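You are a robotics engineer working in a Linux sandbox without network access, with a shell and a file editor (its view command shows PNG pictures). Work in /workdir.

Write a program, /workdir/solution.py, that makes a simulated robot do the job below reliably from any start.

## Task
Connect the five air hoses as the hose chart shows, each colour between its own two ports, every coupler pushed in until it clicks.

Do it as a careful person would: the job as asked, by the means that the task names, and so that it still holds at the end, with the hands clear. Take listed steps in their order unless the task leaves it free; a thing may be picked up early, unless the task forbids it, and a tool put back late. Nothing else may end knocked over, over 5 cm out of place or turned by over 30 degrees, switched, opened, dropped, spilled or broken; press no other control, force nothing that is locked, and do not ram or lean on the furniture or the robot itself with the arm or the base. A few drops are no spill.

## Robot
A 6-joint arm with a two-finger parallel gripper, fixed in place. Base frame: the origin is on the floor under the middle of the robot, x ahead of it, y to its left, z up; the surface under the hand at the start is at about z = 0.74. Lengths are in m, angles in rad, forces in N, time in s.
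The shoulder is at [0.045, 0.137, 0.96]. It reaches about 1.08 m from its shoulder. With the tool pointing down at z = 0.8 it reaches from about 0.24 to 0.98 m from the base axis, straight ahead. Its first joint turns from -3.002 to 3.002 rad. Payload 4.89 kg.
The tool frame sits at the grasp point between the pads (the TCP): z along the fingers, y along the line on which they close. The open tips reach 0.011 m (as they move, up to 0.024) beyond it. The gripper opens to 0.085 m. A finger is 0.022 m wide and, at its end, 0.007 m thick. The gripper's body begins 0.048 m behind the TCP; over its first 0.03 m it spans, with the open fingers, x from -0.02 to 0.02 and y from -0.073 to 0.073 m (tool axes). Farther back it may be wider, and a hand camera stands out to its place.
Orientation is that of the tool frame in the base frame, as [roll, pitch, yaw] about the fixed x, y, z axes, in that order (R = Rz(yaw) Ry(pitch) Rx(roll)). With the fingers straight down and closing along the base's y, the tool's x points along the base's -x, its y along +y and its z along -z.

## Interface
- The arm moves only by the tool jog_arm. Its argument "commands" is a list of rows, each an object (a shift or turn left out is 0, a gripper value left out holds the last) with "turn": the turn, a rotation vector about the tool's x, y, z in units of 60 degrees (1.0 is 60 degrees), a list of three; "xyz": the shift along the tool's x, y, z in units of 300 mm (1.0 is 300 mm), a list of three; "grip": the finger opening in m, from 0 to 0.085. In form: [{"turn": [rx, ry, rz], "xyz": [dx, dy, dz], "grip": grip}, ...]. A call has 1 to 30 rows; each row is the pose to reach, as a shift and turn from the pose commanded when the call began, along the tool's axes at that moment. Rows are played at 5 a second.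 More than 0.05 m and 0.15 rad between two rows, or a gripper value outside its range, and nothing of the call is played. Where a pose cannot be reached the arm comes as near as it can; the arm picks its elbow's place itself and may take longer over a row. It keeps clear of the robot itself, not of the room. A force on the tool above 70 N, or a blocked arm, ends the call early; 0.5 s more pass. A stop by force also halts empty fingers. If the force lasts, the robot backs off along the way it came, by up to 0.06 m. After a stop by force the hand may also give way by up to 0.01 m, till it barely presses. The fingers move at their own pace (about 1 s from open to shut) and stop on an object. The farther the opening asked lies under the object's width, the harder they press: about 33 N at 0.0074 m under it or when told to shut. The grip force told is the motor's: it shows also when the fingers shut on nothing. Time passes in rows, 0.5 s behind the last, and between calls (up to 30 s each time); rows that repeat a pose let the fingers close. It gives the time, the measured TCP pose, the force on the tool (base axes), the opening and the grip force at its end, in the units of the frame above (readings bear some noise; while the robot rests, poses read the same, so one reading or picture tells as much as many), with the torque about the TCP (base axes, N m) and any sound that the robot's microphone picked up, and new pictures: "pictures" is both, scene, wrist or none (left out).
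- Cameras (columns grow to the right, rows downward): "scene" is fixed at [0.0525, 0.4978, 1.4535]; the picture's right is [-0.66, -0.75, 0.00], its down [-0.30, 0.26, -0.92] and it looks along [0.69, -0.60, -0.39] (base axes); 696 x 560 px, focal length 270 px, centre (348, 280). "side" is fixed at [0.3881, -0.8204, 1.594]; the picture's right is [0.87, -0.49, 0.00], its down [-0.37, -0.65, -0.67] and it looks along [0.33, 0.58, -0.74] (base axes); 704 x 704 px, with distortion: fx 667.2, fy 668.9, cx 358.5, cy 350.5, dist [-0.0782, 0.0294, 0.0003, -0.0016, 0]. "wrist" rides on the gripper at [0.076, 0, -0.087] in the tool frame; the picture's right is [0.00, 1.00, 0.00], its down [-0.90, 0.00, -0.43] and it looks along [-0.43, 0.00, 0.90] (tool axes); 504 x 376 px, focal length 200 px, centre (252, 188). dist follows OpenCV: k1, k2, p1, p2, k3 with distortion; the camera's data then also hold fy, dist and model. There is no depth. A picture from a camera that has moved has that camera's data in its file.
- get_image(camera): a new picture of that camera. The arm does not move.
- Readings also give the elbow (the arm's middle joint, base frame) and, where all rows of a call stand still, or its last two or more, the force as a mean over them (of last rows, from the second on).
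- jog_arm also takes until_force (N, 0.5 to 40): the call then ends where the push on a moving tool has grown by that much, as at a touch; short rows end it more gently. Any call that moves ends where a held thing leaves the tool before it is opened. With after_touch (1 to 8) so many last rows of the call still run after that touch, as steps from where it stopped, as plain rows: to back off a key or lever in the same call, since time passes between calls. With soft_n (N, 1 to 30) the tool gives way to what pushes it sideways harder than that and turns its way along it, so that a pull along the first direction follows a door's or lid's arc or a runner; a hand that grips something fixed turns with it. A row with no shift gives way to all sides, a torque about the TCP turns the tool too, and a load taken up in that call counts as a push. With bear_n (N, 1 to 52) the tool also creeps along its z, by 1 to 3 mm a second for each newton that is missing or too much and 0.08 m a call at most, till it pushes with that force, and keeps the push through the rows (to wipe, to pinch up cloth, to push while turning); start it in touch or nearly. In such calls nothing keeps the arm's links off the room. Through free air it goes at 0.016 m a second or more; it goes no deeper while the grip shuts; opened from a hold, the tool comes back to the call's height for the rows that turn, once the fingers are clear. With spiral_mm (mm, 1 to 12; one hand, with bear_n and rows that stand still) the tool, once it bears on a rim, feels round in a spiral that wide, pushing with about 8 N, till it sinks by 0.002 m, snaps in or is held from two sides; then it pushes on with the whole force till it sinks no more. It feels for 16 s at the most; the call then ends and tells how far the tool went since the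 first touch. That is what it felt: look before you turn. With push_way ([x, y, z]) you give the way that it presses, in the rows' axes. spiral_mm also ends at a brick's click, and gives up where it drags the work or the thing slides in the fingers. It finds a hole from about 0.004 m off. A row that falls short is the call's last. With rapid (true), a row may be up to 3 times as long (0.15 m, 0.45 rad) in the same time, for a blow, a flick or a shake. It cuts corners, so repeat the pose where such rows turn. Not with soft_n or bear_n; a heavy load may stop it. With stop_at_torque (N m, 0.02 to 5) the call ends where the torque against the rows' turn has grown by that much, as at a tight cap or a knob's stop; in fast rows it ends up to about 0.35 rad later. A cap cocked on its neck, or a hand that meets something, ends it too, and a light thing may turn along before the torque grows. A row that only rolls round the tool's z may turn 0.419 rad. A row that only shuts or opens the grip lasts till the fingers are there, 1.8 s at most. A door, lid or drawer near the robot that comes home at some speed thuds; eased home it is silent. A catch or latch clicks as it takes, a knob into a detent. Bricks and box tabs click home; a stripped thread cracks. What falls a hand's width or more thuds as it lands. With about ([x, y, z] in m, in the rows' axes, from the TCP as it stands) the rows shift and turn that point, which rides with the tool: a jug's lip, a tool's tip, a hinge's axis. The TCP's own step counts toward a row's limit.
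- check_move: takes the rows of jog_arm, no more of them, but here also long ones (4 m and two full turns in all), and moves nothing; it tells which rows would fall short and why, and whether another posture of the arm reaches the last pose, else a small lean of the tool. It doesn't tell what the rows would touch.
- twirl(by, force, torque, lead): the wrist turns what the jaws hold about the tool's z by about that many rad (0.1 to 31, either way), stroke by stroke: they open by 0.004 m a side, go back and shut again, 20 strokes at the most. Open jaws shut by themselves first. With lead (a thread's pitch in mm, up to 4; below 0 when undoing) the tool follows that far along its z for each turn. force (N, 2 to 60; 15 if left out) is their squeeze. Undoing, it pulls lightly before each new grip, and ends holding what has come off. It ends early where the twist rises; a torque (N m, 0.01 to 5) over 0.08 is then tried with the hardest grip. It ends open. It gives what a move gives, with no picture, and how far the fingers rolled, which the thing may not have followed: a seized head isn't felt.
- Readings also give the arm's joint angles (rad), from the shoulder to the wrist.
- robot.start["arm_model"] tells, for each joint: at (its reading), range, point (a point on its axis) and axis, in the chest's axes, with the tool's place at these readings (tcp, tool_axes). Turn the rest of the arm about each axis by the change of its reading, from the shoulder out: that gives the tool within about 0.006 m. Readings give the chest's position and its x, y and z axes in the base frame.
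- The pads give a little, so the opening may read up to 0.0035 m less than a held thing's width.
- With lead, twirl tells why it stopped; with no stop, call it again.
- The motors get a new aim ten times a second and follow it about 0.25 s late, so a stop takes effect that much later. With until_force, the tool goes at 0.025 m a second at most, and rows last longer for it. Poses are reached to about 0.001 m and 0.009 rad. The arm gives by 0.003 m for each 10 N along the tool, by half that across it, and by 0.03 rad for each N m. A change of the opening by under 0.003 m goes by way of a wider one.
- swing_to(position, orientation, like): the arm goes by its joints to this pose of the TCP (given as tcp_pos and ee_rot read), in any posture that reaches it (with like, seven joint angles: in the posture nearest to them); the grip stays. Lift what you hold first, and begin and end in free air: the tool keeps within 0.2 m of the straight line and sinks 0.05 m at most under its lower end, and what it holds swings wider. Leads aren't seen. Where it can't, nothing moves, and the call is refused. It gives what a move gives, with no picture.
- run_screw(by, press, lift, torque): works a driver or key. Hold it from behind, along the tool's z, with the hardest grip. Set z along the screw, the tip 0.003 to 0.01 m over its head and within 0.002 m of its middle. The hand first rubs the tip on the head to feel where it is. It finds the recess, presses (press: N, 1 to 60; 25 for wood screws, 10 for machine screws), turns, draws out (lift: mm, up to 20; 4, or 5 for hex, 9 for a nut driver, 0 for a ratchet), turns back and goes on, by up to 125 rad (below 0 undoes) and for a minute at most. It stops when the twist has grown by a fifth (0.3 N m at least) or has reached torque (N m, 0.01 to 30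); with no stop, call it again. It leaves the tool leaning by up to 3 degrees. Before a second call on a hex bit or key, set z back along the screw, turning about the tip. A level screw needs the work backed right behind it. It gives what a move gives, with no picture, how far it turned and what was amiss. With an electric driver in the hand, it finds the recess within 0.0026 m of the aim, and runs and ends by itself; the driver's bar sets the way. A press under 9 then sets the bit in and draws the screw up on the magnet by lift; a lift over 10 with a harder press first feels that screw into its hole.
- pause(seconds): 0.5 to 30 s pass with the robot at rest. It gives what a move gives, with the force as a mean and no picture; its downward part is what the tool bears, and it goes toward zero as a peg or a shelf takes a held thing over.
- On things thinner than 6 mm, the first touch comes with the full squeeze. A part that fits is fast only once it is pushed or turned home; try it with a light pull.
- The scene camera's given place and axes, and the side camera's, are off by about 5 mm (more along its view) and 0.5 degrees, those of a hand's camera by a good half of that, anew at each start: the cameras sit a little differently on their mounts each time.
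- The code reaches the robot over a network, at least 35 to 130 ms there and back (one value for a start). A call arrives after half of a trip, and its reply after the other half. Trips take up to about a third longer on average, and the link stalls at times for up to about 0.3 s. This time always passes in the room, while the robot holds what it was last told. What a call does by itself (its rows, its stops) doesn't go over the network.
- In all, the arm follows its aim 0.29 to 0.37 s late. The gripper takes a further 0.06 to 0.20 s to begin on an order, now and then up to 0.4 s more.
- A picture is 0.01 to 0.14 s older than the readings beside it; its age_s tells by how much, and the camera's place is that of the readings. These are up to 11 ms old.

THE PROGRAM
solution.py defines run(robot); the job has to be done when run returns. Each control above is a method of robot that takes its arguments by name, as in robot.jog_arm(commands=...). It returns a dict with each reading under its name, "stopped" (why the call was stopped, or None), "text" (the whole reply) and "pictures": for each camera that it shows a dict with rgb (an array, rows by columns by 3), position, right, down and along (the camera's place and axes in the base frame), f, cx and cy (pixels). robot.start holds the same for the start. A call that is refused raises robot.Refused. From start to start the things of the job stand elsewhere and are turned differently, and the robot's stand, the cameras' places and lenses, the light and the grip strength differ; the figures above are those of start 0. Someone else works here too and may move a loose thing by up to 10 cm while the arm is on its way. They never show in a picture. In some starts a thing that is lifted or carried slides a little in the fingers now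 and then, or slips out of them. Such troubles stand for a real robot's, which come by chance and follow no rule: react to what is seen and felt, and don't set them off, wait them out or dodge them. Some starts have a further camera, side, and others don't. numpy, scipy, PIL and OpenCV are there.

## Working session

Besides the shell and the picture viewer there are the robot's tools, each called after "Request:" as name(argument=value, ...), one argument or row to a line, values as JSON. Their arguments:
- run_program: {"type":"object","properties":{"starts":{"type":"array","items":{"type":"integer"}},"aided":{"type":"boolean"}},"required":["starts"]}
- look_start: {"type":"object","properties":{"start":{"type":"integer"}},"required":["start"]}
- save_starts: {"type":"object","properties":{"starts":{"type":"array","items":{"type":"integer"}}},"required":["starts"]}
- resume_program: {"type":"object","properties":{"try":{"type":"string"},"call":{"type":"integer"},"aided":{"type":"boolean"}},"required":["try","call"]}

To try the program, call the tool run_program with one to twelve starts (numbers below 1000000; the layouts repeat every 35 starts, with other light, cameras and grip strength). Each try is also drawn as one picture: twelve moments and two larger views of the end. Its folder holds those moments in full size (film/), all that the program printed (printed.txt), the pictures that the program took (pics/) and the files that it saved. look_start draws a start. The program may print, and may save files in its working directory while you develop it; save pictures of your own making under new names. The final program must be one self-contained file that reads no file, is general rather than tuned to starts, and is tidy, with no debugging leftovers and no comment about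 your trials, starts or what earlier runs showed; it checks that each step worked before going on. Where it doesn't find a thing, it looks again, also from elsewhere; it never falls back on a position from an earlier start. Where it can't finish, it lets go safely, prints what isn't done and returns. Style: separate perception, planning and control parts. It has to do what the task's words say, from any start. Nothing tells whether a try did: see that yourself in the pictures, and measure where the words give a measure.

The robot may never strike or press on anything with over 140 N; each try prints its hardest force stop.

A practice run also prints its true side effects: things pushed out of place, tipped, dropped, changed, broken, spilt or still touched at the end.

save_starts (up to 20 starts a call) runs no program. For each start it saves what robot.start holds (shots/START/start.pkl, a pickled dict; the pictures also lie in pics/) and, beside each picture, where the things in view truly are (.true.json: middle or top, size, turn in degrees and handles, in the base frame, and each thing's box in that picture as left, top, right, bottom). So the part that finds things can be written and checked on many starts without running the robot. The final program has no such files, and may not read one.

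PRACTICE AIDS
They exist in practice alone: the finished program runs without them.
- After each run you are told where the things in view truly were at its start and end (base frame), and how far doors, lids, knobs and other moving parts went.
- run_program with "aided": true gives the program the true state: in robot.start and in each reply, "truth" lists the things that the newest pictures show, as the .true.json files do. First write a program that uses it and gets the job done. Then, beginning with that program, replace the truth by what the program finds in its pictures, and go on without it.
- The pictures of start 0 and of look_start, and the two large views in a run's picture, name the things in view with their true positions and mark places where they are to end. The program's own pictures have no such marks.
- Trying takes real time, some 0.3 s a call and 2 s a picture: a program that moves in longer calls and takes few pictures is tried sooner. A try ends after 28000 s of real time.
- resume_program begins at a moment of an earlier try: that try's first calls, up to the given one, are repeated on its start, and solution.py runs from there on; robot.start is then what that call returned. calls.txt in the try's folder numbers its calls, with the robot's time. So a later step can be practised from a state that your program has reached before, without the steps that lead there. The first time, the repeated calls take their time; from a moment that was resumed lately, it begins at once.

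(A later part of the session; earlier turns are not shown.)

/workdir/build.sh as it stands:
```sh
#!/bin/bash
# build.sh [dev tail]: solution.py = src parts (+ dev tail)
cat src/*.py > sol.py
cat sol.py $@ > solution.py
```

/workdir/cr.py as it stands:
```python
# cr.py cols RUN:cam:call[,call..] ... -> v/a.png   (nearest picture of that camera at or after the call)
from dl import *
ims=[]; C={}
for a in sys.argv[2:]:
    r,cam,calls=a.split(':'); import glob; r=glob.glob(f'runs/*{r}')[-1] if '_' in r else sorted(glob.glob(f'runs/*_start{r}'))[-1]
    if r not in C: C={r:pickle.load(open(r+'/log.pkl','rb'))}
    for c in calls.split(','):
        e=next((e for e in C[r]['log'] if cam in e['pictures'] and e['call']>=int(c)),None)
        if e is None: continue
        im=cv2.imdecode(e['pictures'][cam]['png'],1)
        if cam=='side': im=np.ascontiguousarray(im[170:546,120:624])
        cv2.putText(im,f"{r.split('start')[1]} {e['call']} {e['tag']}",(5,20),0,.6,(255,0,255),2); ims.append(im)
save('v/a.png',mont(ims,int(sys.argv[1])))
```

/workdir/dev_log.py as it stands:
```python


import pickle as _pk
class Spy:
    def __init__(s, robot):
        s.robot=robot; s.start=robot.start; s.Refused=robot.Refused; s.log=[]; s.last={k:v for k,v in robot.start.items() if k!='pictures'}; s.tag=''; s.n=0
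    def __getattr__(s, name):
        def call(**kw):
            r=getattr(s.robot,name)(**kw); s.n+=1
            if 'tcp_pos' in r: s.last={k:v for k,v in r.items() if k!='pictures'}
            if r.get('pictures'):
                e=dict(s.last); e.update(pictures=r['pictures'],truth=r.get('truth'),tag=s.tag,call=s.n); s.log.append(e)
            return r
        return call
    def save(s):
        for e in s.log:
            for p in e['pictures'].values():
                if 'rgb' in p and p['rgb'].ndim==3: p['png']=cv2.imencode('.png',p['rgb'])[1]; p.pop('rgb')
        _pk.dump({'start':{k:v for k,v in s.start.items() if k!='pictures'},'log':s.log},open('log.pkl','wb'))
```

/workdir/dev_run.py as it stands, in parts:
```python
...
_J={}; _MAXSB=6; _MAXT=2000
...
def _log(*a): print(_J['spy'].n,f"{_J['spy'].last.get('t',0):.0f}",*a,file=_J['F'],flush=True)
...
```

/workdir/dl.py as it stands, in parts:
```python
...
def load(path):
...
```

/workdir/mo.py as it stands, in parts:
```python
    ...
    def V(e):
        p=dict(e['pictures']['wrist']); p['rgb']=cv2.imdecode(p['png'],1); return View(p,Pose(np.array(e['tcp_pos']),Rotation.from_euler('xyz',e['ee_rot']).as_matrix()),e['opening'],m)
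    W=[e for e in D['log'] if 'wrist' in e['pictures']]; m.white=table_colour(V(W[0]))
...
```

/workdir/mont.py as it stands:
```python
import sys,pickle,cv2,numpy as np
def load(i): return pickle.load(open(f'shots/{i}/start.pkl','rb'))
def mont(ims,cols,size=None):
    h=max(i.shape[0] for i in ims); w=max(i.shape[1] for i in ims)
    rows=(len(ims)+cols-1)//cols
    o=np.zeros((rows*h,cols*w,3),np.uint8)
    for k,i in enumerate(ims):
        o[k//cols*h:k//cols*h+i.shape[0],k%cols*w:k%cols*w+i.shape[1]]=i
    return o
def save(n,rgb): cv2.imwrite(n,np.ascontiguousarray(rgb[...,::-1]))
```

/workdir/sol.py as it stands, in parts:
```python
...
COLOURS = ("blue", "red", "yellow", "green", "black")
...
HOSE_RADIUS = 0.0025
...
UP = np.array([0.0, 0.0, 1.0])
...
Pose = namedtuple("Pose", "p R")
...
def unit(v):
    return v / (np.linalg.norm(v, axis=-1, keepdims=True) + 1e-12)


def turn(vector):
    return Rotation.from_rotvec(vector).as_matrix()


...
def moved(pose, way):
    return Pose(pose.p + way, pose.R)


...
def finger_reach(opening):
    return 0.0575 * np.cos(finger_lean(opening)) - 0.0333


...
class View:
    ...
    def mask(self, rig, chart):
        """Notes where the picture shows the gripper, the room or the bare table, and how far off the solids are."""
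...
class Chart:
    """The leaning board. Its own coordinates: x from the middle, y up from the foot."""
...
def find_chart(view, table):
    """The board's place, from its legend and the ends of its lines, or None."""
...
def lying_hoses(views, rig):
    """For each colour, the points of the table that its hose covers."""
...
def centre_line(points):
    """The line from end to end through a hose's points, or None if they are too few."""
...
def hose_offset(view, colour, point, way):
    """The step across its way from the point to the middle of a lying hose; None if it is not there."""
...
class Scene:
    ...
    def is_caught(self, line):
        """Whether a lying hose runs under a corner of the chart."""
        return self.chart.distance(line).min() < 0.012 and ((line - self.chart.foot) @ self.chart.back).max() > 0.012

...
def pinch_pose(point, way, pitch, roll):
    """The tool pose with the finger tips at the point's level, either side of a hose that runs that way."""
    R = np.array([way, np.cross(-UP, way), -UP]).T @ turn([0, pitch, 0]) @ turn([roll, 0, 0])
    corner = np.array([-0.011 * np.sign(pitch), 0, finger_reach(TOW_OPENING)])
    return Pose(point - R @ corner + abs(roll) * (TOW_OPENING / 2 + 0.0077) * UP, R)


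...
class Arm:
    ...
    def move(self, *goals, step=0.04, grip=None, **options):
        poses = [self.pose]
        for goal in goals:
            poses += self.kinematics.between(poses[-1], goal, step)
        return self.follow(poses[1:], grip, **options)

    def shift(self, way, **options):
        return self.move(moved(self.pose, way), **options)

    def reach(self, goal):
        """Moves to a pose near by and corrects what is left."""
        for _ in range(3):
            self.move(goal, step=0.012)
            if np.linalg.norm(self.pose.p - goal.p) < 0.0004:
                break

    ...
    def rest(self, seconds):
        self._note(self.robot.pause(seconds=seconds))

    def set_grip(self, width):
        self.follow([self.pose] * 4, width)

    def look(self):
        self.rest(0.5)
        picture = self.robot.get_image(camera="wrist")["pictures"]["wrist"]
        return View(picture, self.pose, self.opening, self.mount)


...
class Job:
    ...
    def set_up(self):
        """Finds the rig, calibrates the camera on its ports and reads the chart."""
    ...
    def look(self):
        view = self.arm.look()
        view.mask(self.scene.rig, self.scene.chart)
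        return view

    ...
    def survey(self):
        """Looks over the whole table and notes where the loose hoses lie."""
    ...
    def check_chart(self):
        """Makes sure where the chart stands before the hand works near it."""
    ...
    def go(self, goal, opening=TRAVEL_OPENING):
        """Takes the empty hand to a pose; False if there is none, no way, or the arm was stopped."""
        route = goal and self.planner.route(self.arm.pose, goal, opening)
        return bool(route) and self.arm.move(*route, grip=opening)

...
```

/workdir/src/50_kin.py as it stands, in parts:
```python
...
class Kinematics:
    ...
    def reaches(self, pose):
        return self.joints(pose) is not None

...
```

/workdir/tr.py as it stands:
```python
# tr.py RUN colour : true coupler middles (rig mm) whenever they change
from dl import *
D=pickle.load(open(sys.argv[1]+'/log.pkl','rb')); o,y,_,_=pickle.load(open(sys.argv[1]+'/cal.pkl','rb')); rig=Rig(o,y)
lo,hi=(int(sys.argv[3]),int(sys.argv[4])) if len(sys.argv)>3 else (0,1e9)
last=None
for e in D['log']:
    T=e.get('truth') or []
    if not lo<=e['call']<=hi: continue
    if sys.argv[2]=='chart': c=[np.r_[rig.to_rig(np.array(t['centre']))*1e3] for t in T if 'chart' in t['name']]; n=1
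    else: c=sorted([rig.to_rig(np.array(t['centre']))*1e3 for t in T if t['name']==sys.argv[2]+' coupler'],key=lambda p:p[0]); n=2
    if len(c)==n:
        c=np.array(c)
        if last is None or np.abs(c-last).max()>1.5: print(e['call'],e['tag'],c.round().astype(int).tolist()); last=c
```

View /workdir/v/a.png

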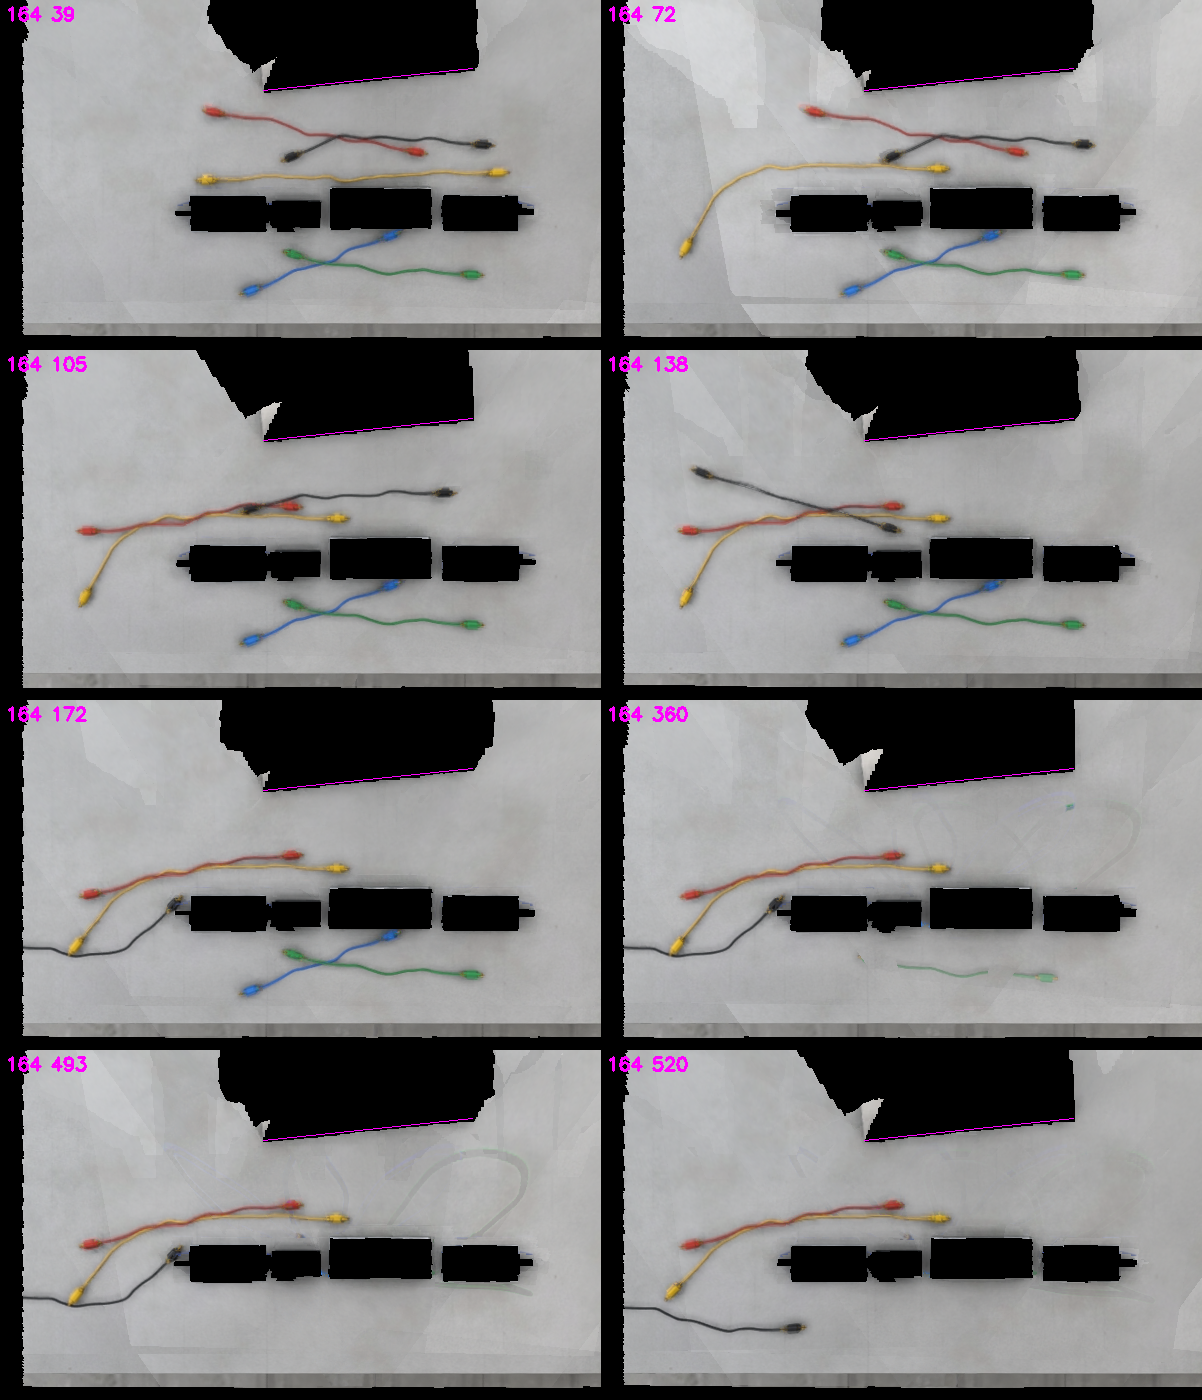

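```bash
cd /workdir && python3 mo.py 142:140,345,441 173:107,140,172,204 && grep -E "TOW|SETB|line" runs/014_start173/log.txt | sed -n 12,42p | cut -c1-120; grep -E "^(33[0-9]|34[0-9]|441) " runs/014_start142/log.txt | cut -c1-190
```

```text
76 128 TOW [red T(0.30 [  6.7 181.    0. ] z-1.00 to P([-181.    60.    29.1]))]
106 185 line (330, [76, -154], [395, -129])
106 185 line (460, [-247, 60], [188, 131])
106 185 line (190, [93, 111], [275, 120])
106 185 line (395, [505, -173], [128, -112])
106 185 line (435, [712, 60], [291, 87])
109 190 TOW [yellow T(1.26 [152.2 115.9   0. ] z-1.00 to P([-200.   -30.2   29.1]))]
117 201 SETBACK a finger came down on something
138 229 line (330, [76, -156], [394, -131])
138 229 line (465, [-250, 60], [187, 131])
138 229 line (185, [100, 111], [276, 120])
138 229 line (395, [505, -173], [129, -108])
138 229 line (430, [712, 59], [296, 88])
141 234 TOW [yellow T(1.27 [159.3 113.6   0. ] z-1.00 to P([-200.   -30.3   29.1]))]
149 245 SETBACK a finger came down on something
170 274 line (330, [76, -155], [394, -130])
170 274 line (460, [-248, 60], [186, 132])
170 274 line (625, [-235, -94], [276, 121])
170 274 line (395, [502, -173], [126, -108])
170 274 line (430, [710, 60], [295, 88])
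173 279 TOW [black T(0.30 [353.1  87.    0. ] z-1.00 to P([-171.4  135.    29.1]))]
204 351 line (325, [76, -154], [389, -130])
204 351 line (460, [-247, 60], [187, 133])
204 351 line (625, [-236, -94], [278, 121])
204 351 line (395, [505, -173], [128, -108])
204 351 line (430, [175, 77], [-235, 141])
308 514 line (460, [-244, 59], [187, 131])
308 514 line (625, [-236, -92], [278, 120])
308 514 line (395, [504, -172], [127, -108])
308 514 line (430, [175, 77], [-236, 142])
408 672 line (460, [-246, 62], [187, 134])
345 580 line (460, [-245, 58], [182, 150])
345 580 line (185, [-251, -103], [-161, 49])
345 580 line (440, [190, 118], [-233, 136])
345 580 grasps C(yellow [-250.1 -111.5    7.5] [-0.35 -0.94  0.  ] 0.95) [G(0.05 w0.028 z[-0.23 -0.6  -0.77] yz-0.00)]
345 580 grasps C(yellow [-158.8   52.2    7.5] [ 0.7   0.72 -0.  ] 1.00) [G(0.15 w0.028 z[ 0.53  0.55 -0.64] yz-0.00)]
441 738 line (460, [-245, 42], [183, 149])
441 738 line (445, [186, 145], [-237, 136])
441 738 grasps C(black [194.1 148.2   7.5] [ 0.83  0.56 -0.  ] 1.00) []
441 738 grasps C(black [-243.6  136.5   -0.3] [-0.98  0.08 -0.2 ] 0.65) []
441 738 SETBACK no coupler can be gripped
```

View /workdir/v/a.png

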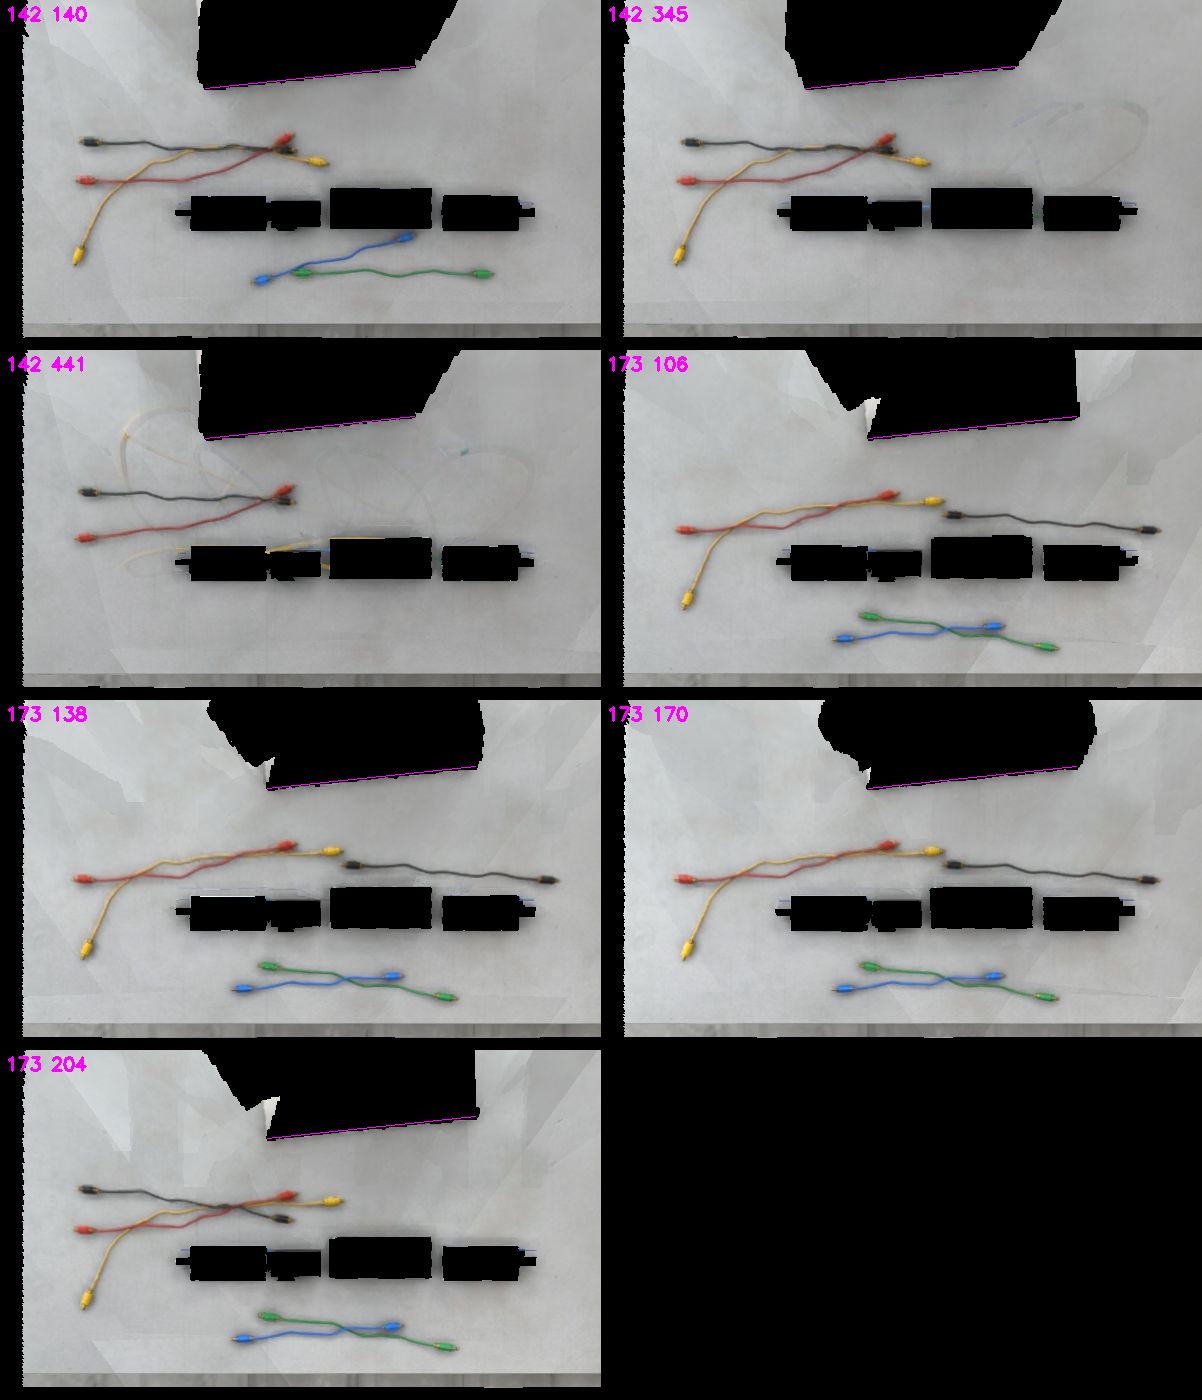

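```bash
cd /workdir && python3 mo.py 150:37,70,104,136,220 155:37,70,102 && grep -E "TOW|SETB|FOLLOW" runs/014_start15[05]/log.txt | cut -d: -f2- | cut -c1-260; python3 tr.py runs/014_start150 chart;  python3 tr.py runs/014_start155 chart
```

```text
39 53 TOW [red T(0.76 [367.9 180.2   0. ] z-0.97 to P([468.4  93.4  29.1]))]
72 108 TOW [yellow T(0.90 [254.5 133.3   0. ] z-1.00 to P([-200.    86.9   29.1]))]
106 186 TOW [red T(1.27 [225.5 107.5   0. ] z-1.00 to P([-180.5   60.    29.1]))]
114 197 SETBACK a finger came down on something
138 229 TOW [red T(1.27 [227.1 107.    0. ] z-1.00 to P([-181.6   60.    29.1]))]
146 240 SETBACK a finger came down on something
167 268 TOW [red None]
168 268 SETBACK the hose cannot be pinched
190 319 TOW [red T(1.27 [225.8 107.5   0. ] z-1.00 to P([-182.3   60.    29.1]))]
198 330 SETBACK a finger came down on something
222 364 TOW [black T(1.39 [255.9  88.    0. ] z-0.97 to P([-176.9  134.9   31.1]))]
230 376 SETBACK a finger came down on something
251 406 SETBACK a hose cannot be got at
39 50 TOW [black T(1.03 [346.  173.5   0. ] z-1.00 to P([241.4  59.3  27.1]))]
72 106 TOW [yellow T(0.72 [200.4  61.    0. ] z-0.97 to P([-199.3   13.6   31.1]))]
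81 126 FOLLOW {'until_force': 12} wrist_force: [0.2, -0.3, -0.5] | opening: 0.0039 | stopped in row 8: the force on the tool changed by as much as was asked; the commanded pose now lies on the row's line, as far along as the tool got
103 157 TOW [black None]
104 157 SETBACK the hose cannot be pinched
123 194 TOW [black None]
124 194 SETBACK the hose cannot be pinched
143 232 TOW [black None]
144 232 SETBACK the hose cannot be pinched
163 273 TOW [black None]
164 273 SETBACK the hose cannot be pinched
183 312 SETBACK a hose cannot be got at
202 336 SETBACK a hose cannot be got at
6  [[220, 315, 133]]
51 tow [[286, 262, 133]]
6  [[446, 328, 133]]
51 tow [[382, 262, 133]]
```

View /workdir/v/a.png

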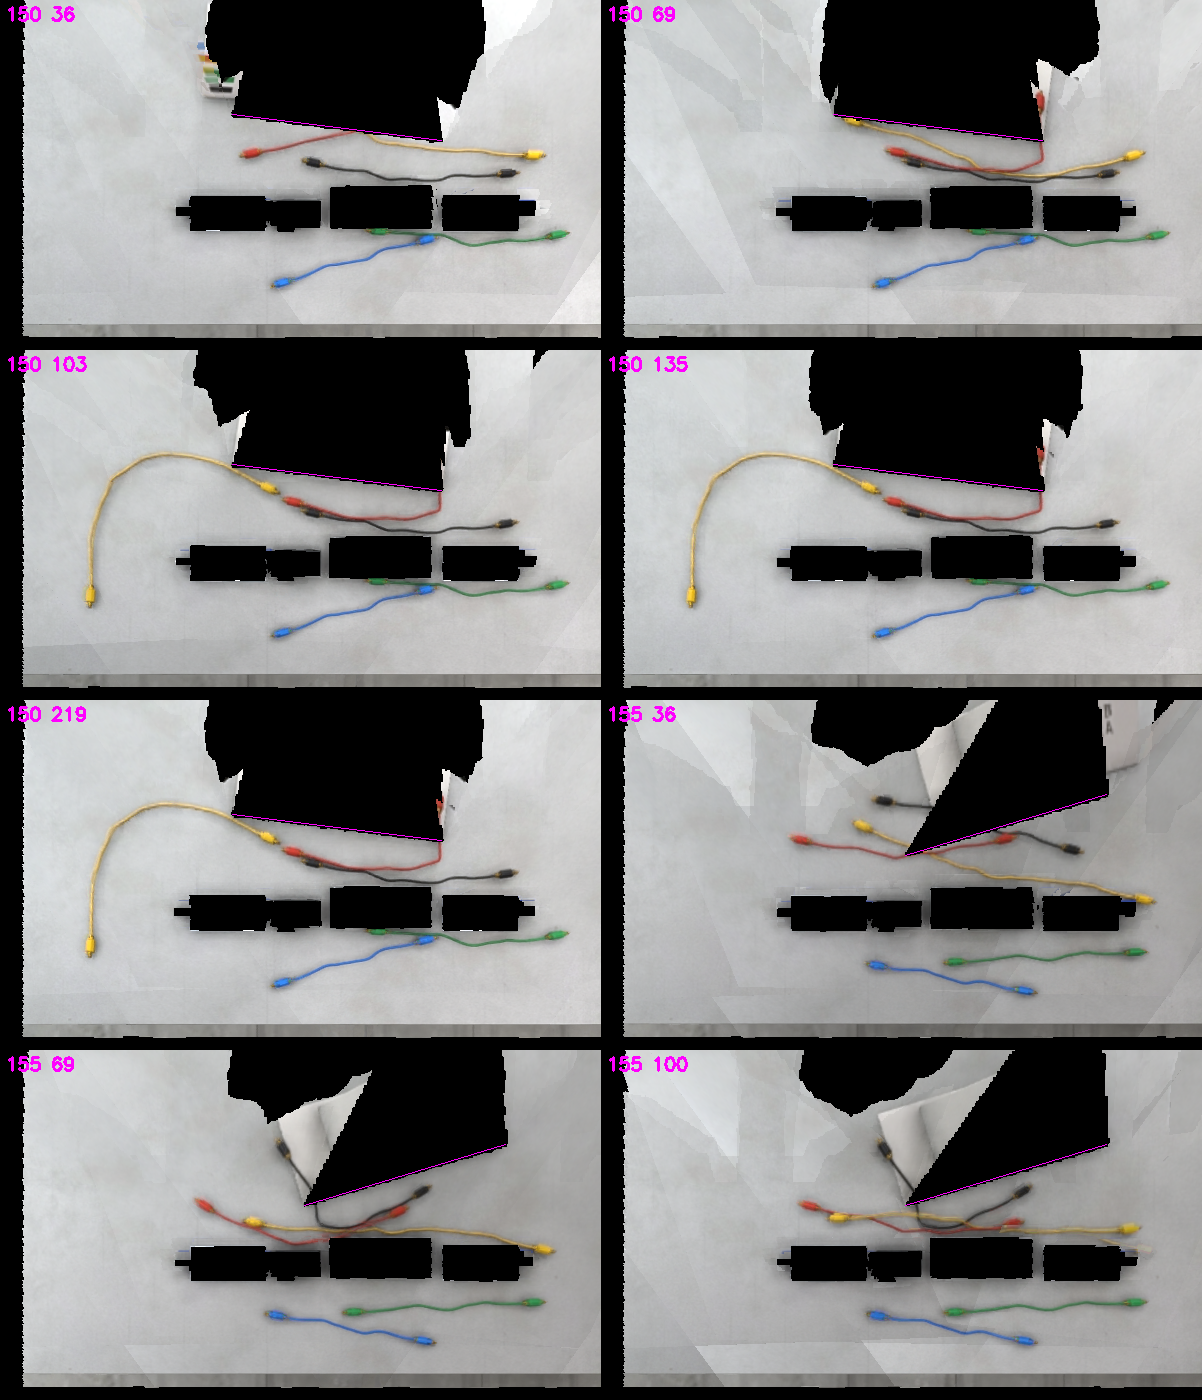

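```bash
cd /workdir && grep -E "^(39|4[0-9]|5[0-3]) " runs/014_start155/log.txt | cut -c1-170; python3 cr.py 3 155:wrist:40,52,65 150:wrist:40,65 145:wrist:40 155:side:50 150:side:50 145:side:50; python3 tr.py runs/014_start145 chart; python3 tr.py runs/014_start145 black 0 200
```

```text
39 50 line (335, [460, -160], [141, -111])
39 50 line (460, [-17, 143], [423, 148])
39 50 line (630, [698, 20], [107, 175])
39 50 line (400, [293, -102], [680, -84])
39 50 line (430, [555, 116], [152, 221])
39 50 TOW [black T(1.03 [346.  173.5   0. ] z-1.00 to P([241.4  59.3  27.1]))]
42 55 hose_offset  -> [-0.0014  0.0004  0.    ] 
46 61     shift [[ 0.      0.     -0.0112]] P([345.8 171.9  24.6]) F [ 0.1 -0.2  1.2] open 0.0182 clicks 0 
47 63     set_grip [0.0000] P([345.7 171.9  24.7]) F [0.  0.1 0.3] open 0.0038 clicks 0 
49 75     set_grip [0.0280] P([243.   61.7  28. ]) F [-0.5  2.7  0.1] open 0.028 clicks 0 
50 76     shift [[0.   0.   0.05]] P([243.1  59.6  77.6]) F [ 0.3 -0.5  0.3] open 0.0275 clicks 0 
6  [[204, 346, 133]]
51 tow [[266, 283, 133]]
151 tow [[42, 292, 133]]
163 survey [[53, 291, 133]]
282 tow [[-19, 280, 133]]
407 inspect [[-152, 249, 161]]
410 inspect [[-165, 209, 31]]
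416 inspect [[-159, 210, 37]]
429 survey [[-146, 210, 31]]
449 tow [[-178, 238, 35]]
464 survey [[-180, 238, 31]]
473 inspect [[-328, 340, 27]]
3  [[115, 157, 7], [494, 264, 8]]
51 tow [[204, 110, 8], [489, 257, 8]]
151 tow [[-220, 124, 7], [102, 90, 11]]
154 survey [[-214, 124, 7], [123, 94, 11]]
```

View /workdir/v/a.png

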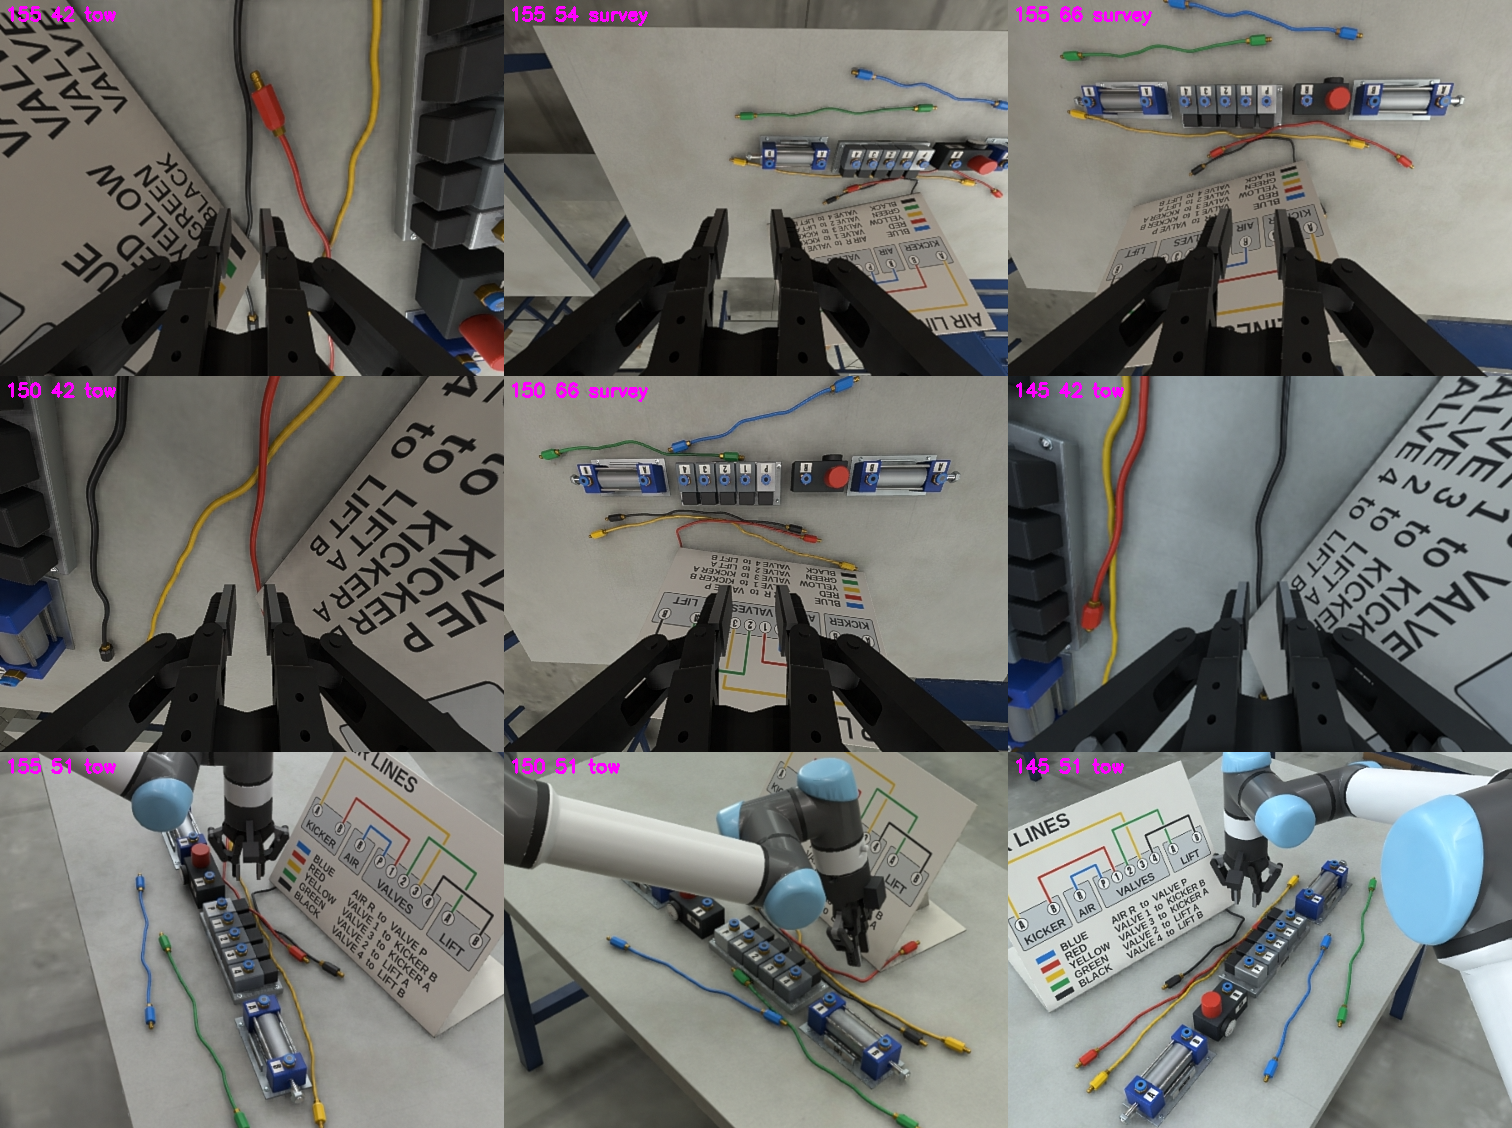

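```bash
cd /workdir; python3 cr.py 3 145:side:84,117,151,282,368,449 145:wrist:166,169,52; grep -E "FOLLOW" runs/014_start145/log.txt | grep -v SPIRAL | cut -c1-300; python3 - <<'E'
import pickle
for s in (145,150,155):
    D=pickle.load(open(f'runs/014_start{s}/log.pkl','rb')); last=None
    for e in D['log']:
        for t in e.get('truth') or []:
            if 'chart' in t['name']:
                k=(tuple(t['centre']),t.get('turn'))
                if k!=last and e['call']<300: print(s,e['call'],{k:v for k,v in t.items() if k not in('box','name')}); last=k
E
```

```text
281 491 FOLLOW {} wrist_force: [0.0, -2.3, 2.1] | opening: 0.0176 | stops so far: 1, the hardest at 70 N | stopped in row 12: the force on the tool passed its limit at 70 N (the readings are from after the stop); the commanded pose is now the measured one
448 750 FOLLOW {} wrist_force: [0.4, -0.2, 0.1] | opening: 0.0196 | stops so far: 2, the hardest at 106 N | stopped in row 13: the force on the tool passed its limit at 106 N (the readings are from after the stop); the commanded pose is now the measured one
145 6 {'centre': [1.074, -0.084, 0.873], 'size': [0.42, 0.193, 0.265], 'yaw': -104.0, 'tilt': 0, 'foot_top_z': [0.74, 1.006]}
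145 51 {'centre': [1.011, -0.146, 0.873], 'size': [0.42, 0.193, 0.265], 'yaw': -105.0, 'tilt': 0, 'foot_top_z': [0.74, 1.005]}
145 99 {'centre': [1.011, -0.147, 0.873], 'size': [0.42, 0.193, 0.265], 'yaw': -105.0, 'tilt': 0, 'foot_top_z': [0.74, 1.005]}
145 151 {'centre': [1.02, 0.078, 0.873], 'size': [0.42, 0.193, 0.265], 'yaw': -159.0, 'tilt': 0, 'foot_top_z': [0.74, 1.005]}
145 163 {'centre': [1.019, 0.067, 0.873], 'size': [0.42, 0.193, 0.265], 'yaw': -157.0, 'tilt': 0, 'foot_top_z': [0.74, 1.005]}
145 282 {'centre': [1.008, 0.139, 0.873], 'size': [0.42, 0.193, 0.265], 'yaw': -167.0, 'tilt': 0, 'foot_top_z': [0.74, 1.005]}
145 297 {'centre': [1.008, 0.138, 0.873], 'size': [0.42, 0.193, 0.265], 'yaw': -166.0, 'tilt': 0, 'foot_top_z': [0.74, 1.005]}
150 6 {'centre': [1.091, -0.05, 0.873], 'size': [0.42, 0.193, 0.265], 'yaw': -93.0, 'tilt': 0, 'foot_top_z': [0.74, 1.005]}
150 51 {'centre': [1.038, -0.116, 0.873], 'size': [0.42, 0.193, 0.265], 'yaw': -97.0, 'tilt': 0, 'foot_top_z': [0.74, 1.005]}
155 6 {'centre': [1.055, -0.375, 0.873], 'size': [0.42, 0.193, 0.265], 'yaw': -75.0, 'tilt': 0, 'foot_top_z': [0.74, 1.005]}
155 51 {'centre': [0.989, -0.311, 0.873], 'size': [0.42, 0.193, 0.265], 'yaw': -73.0, 'tilt': 0, 'foot_top_z': [0.74, 1.005]}
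```

View /workdir/v/a.png

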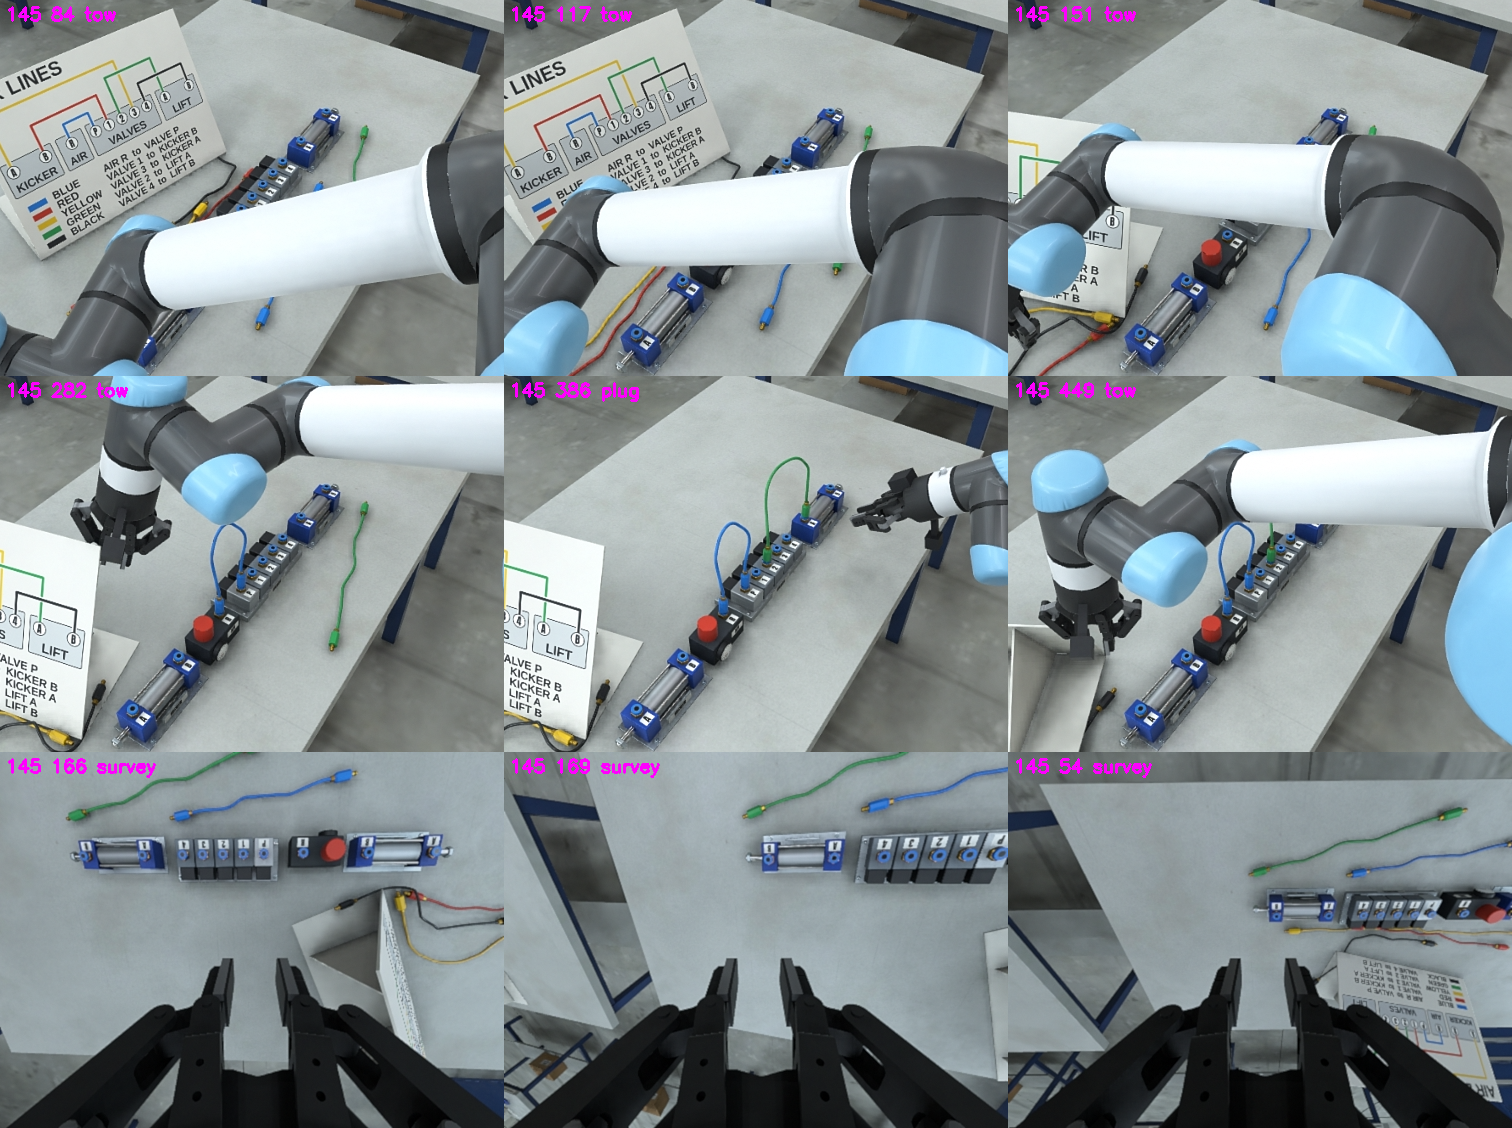

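```bash
cd /workdir && cat >> dl.py <<'E'
import glob
def rundir(r): return sorted(glob.glob(f'runs/*{r}'))[-1] if '_' in r else sorted(glob.glob(f'runs/*_start{r}'))[-1]
def true_chart(T):
    for t in T or []:
        if 'chart' in t['name']: return t
E
python3 - <<'E'
from dl import *
for s in (145,150,155):
    D,V,rig,m=load(rundir(str(s)))
    ch=find_chart(V[6],rig.table); t=true_chart(V[6].truth); print(s,'foot',ch.foot,np.degrees(ch.yaw),t['centre'],t['yaw'],(np.array(t['centre'])-ch.foot)@np.array([ch.right,ch.back]).T)
    for lo,hi in ((20,39),(52,70)):
        vs=[v for v in V if v.tag=='survey' and lo<=v.e['call']<=hi]
        t=[true_chart(v.truth) for v in vs if true_chart(v.truth)][0]
        if lo>40:
            yaw=np.radians(t['yaw']); c=Chart(np.zeros(3),yaw); ch=Chart(np.r_[t['centre'][:2],ch.foot[2]]-c.back*off,yaw)
        else: off=(np.array(t['centre'])-ch.foot)@ch.back
        for v in vs: v.mask(rig,ch)
        col='red' if s==150 else 'black'
        P=lying_hoses(vs,rig)[col]; L=centre_line(P); q=(L-ch.foot)@np.array([ch.right,ch.back]).T*1e3
        sg=np.sign(q[q[:,1].argmax(),0]); q[:,0]=q[:,0]*sg-210
        if q[0,1]>q[-1,1]: q=q[::-1]
        print('  ',len(L)*5,sg,q[::4].round().astype(int).tolist()[-14:])
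E
```

```text
Traceback (most recent call last):
  File "<stdin>", line 4, in <module>
TypeError: 'NoneType' object is not subscriptable
```

```bash
cd /workdir && python3 - <<'E'
from dl import *
for s in (145,150,155):
    D,V,rig,m=load(rundir(str(s)))
    ch=find_chart(V[6],rig.table); t=[true_chart(v.truth) for v in V[:13] if true_chart(v.truth)][0]; print(s,'foot',ch.foot,np.degrees(ch.yaw),t['centre'],t['yaw'],(np.array(t['centre'])-ch.foot)@np.array([ch.right,ch.back]).T)
    for lo,hi in ((20,39),(52,70)):
        vs=[v for v in V if v.tag=='survey' and lo<=v.e['call']<=hi]
        if lo>40:
            t=[true_chart(e.get('truth')) for e in D['log'] if 51<=e['call']<70 and true_chart(e.get('truth'))][0]
            yaw=np.radians(t['yaw']); c=Chart(np.zeros(3),yaw); ch=Chart(np.r_[t['centre'][:2],ch.foot[2]]-c.back*off,yaw)
        else: off=(np.array(t['centre'])-ch.foot)@ch.back
        for v in vs: v.mask(rig,ch)
        col='red' if s==150 else 'black'
        P=lying_hoses(vs,rig)[col]; L=centre_line(P); q=(L-ch.foot)@np.array([ch.right,ch.back]).T*1e3
        sg=np.sign(q[q[:,1].argmax(),0]); q[:,0]=q[:,0]*sg-210
        if q[0,1]>q[-1,1]: q=q[::-1]
        print('  ',len(L)*5,sg,q[::4].round().astype(int).tolist()[-14:])
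E
```

```text
145 foot [ 0.97955535 -0.059286    0.74204962] -104.62612997322968 [1.074, -0.084, 0.873] -104.0 [6.48372620e-05 9.76246374e-02]
   440 1.0 [[-117, -47], [-98, -40], [-82, -27], [-66, -17], [-48, -8], [-35, 7], [-22, 23], [-10, 38], [3, 52], [21, 58], [39, 67], [56, 77], [74, 85], [90, 96]]
   360 1.0 [[-157, -78], [-137, -74], [-118, -69], [-98, -70], [-78, -70], [-59, -66], [-41, -57], [-24, -47], [-20, -28], [-23, -9], [-22, 11], [-20, 31], [-17, 51], [-15, 71]]
150 foot [ 0.99405083 -0.04597326  0.74165558] -92.16838394266303 [1.091, -0.05, 0.873] -93.0 [0.00035565 0.09703211]
   465 1.0 [[-149, -64], [-131, -58], [-111, -54], [-93, -47], [-75, -39], [-57, -32], [-40, -22], [-23, -12], [-7, 0], [8, 13], [21, 28], [35, 41], [51, 54], [67, 65]]
   450 1.0 [[-123, -75], [-103, -72], [-84, -70], [-64, -70], [-44, -66], [-26, -57], [-9, -47], [2, -32], [-3, -13], [-3, 7], [-5, 27], [-6, 47], [-8, 67], [-12, 86]]
155 foot [ 0.96253609 -0.40091813  0.74160444] -74.6793477116218 [1.055, -0.375, 0.873] -75.0 [-0.00056618  0.09602606]
   430 -1.0 [[-123, -58], [-105, -49], [-89, -38], [-73, -26], [-55, -17], [-37, -8], [-22, 5], [-8, 19], [7, 30], [26, 37], [45, 43], [64, 50], [82, 58], [98, 68]]
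   430 -1.0 [[-93, -67], [-73, -67], [-54, -62], [-35, -54], [-20, -42], [-18, -23], [-21, -4], [-20, 16], [-18, 36], [-13, 55], [-6, 74], [1, 93], [9, 111], [10, 130]]
```

```bash
cd /workdir && cat > dev_e5.py <<'E'

import os as _os
_V={}
def patch():
    def exp(job):
        job.set_up(); sc=job.scene; arm=job.arm; spy=_J['spy']; job.survey(); ch=sc.chart; ch0=None
        lines={c:centre_line(sc.clouds[c]) for c in COLOURS}
        col=[c for c in COLOURS if lines[c] is not None and sc.is_caught(lines[c])][0]; L=lines[col]
        y=(L-ch.foot)@ch.back
        if y[0]>y[-1]: L,y=L[::-1],y[::-1]
        i=np.argmax(y>0); X=L[i]-y[i]*ch.back; out=ch.right*np.sign((X-ch.foot)@ch.right); corner=ch.foot+0.21*out; corner[2]=sc.rig.table
        A=np.array([out,ch.back,UP]); d=(X-corner)@out
        P=lambda x,y,z:corner+np.array([x,y,z])@A
        st={}
        def note(tag,wrist=False):
            spy.tag=tag; arm.rest(0.5); r=spy.get_image(camera='side' if 'side' in spy.start['pictures'] else 'scene')
            if wrist: arm.look()
            T=r['truth']; t=[t for t in T if 'chart' in t['name']]; c=np.array(t[0]['centre']) if t else np.zeros(3); st.setdefault('c',c)
            cs=[((np.array(t['centre'])-corner)@A.T*1e3).round().astype(int).tolist() for t in T if t['name']==col+' coupler']
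            _log('X',tag,'tcp',((arm.pose.p-corner)@A.T*1e3).round(),'chart',((c-st['c'])@A.T*1e3).round(),t and t[0]['yaw'],'F',(arm.force@A.T).round(1),'op',arm.opening,cs)
        variant=_VARIANT(spy); _log('X variant',variant,col,'d',d); note('start')
        def tipdown(x,y,z,opening,pitch):
            R=np.array([-ch.back,np.cross(-UP,-ch.back),-UP]).T@turn([0,-pitch,0])
            return Pose(P(x,y,z)-R@np.array([-0.011,0,finger_reach(opening)])-max(0,-(R@[0.022,0,0])[2])*-UP,R)
        if variant<3:
            pitch=next(p for p in np.arange(0,0.9,0.1) if arm.kinematics.reaches(tipdown(0.07,-0.003,0.001,0,p))); _log('X pitch',pitch)
            if variant==0:
                job.go(tipdown(d-0.06,-0.003,0.04,0,pitch),0.0); arm.reach(tipdown(d-0.06,-0.002,0.001,0,pitch)); note('down',True)
                for x in np.arange(d-0.02,0.041,0.015): arm.move(tipdown(x,-0.002,0.001,0,pitch),step=0.002,until_force=15); note('plough')
            else:
                job.go(tipdown(d-0.02,-0.003,0.04,0.07,pitch),0.07); arm.reach(tipdown(d-0.02,-0.002,0.001,0.07,pitch)); note('down',True)
                for w in (0.06,0.05,0.04,0.03,0.02,0.01,0.0):
                    arm.move(tipdown(d-0.02*max(w-0.01,0)/0.06,-0.002,0.0007,w,pitch)); arm.set_grip(w)
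                note('shut',True)
                z=0.001 if variant==1 else 0.012; yy=-0.002+(z-0.001)*0.57
                arm.move(tipdown(d,yy,z,0,pitch),step=0.002); note('lift')
                for x in np.arange(d+0.015,0.041,0.015): arm.move(tipdown(x,yy,z,0,pitch),step=0.002,until_force=15); note('slide')
            note('out',True)
            arm.shift(-0.04*ch.back,step=0.005); note('forward',True)
        else:
            k=i-16; rho=np.linalg.norm(L[k]-X); way=unit((L[k-3]-L[k+3])*[1,1,0]); point=np.r_[L[k,:2],sc.rig.table]
            pose=next(p for p in (pinch_pose(point,way,q,0) for q in (0,-.25,.25,-.5,.5)) if arm.kinematics.reaches(p))
            job.go(moved(pose,0.05*UP),0.018); off=hose_offset(job.look(),col,point+HOSE_RADIUS*UP,way); pose=moved(pose,off)
            arm.reach(moved(pose,0.011*UP)); arm.shift(-0.0112*UP,step=0.002,until_force=5); arm.set_grip(0); note('pinch')
            a0=np.arctan2(-(point-X)@ch.back,(point-X)@out); sg=np.cross(-ch.back,out)[2]; local=pose.R.T@(point-pose.p)
            def at(a,r,z):
                q=P(d+r*np.cos(a),-r*np.sin(a),z); R0=turn(UP*sg*(a0-a)*0.8)@pose.R; ax=np.cross(UP,unit((arm.kinematics.shoulder-q)*[1,1,0]))
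                for t in np.arange(0,0.9,0.05):
                    R=turn(ax*t)@R0; c=Pose(q-R@local,R)
                    if arm.kinematics.reaches(c): break
                return c
            for a in np.linspace(a0,0.1,6): arm.move(at(a,rho*0.9,0.012),step=0.005); note('swing')
            for r in rho+np.arange(0,0.07,0.015): arm.move(at(0.1*rho/r,r,0.008),step=0.002); note('pull')
            note('out',True); arm.shift(-0.05*ch.back,step=0.005); note('forward',True)
        arm.set_grip(0.02); arm.shift(0.05*UP); job.check_chart(); note('end',True)
    Job.run=exp
E
python3 - <<'E'
import pickle
D=pickle.load(open('/workdir/runs/014_start145/log.pkl','rb')); print(D['start'].keys()); print(D['start']['text'][:300])
E
```

```text
dict_keys(['stopped', 'text', 't', 'tcp_pos', 'ee_rot', 'wrist_force', 'wrist_torque', 'opening', 'grasp_force', 'joint angles', 'elbow', 'chest position', 'chest axes', 'truth', 'arm_model'])
t: 0.0
tcp_pos: [0.4568, -0.326, 1.0482]
ee_rot: [3.142, 0.0, -3.142]
wrist_force: [0.1, 0.0, -0.5]
wrist_torque: [-0.03, -0.02, 0.0]
opening: 0.0853
grasp_force: 0.0
joint angles: [-0.951, 0.037, 0.0, 1.778, 1.813, 1.571, -0.951]
elbow: [0.0769, -0.0083, 1.3839]
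chest position: [-0.0001, -0.0001, 0
```

```bash
cd /workdir && grep -n -i "cwd\|random\|seed\|hash" dev_e*.py | head -5; sed -i 's/_VARIANT(spy)/_VARIANT/; s/^_V={}/_VARIANT=0/' dev_e5.py; ./build.sh dev_log.py dev_run.py dev_e5.py
```

```text
dev_e2.py:4:    rng=np.random.default_rng(int(abs(spy.start['pictures']['wrist']['position'][0]*1e6+spy.start['pictures']['wrist']['rgb'][:20].sum()))%100000)
dev_e2.py:24:        du,dv,tilt=[(0,s*a,0) for s in (-1,1) for a in (1,1.5,2,2.5,3.5)][rng.integers(10)] if rng.random()<0.6 else ((rng.choice([-2.5,-1.5,1.5,2.5]),0,0) if rng.random()<0.5 else (0,0,rng.choice([-8,-4,4,8])))
```

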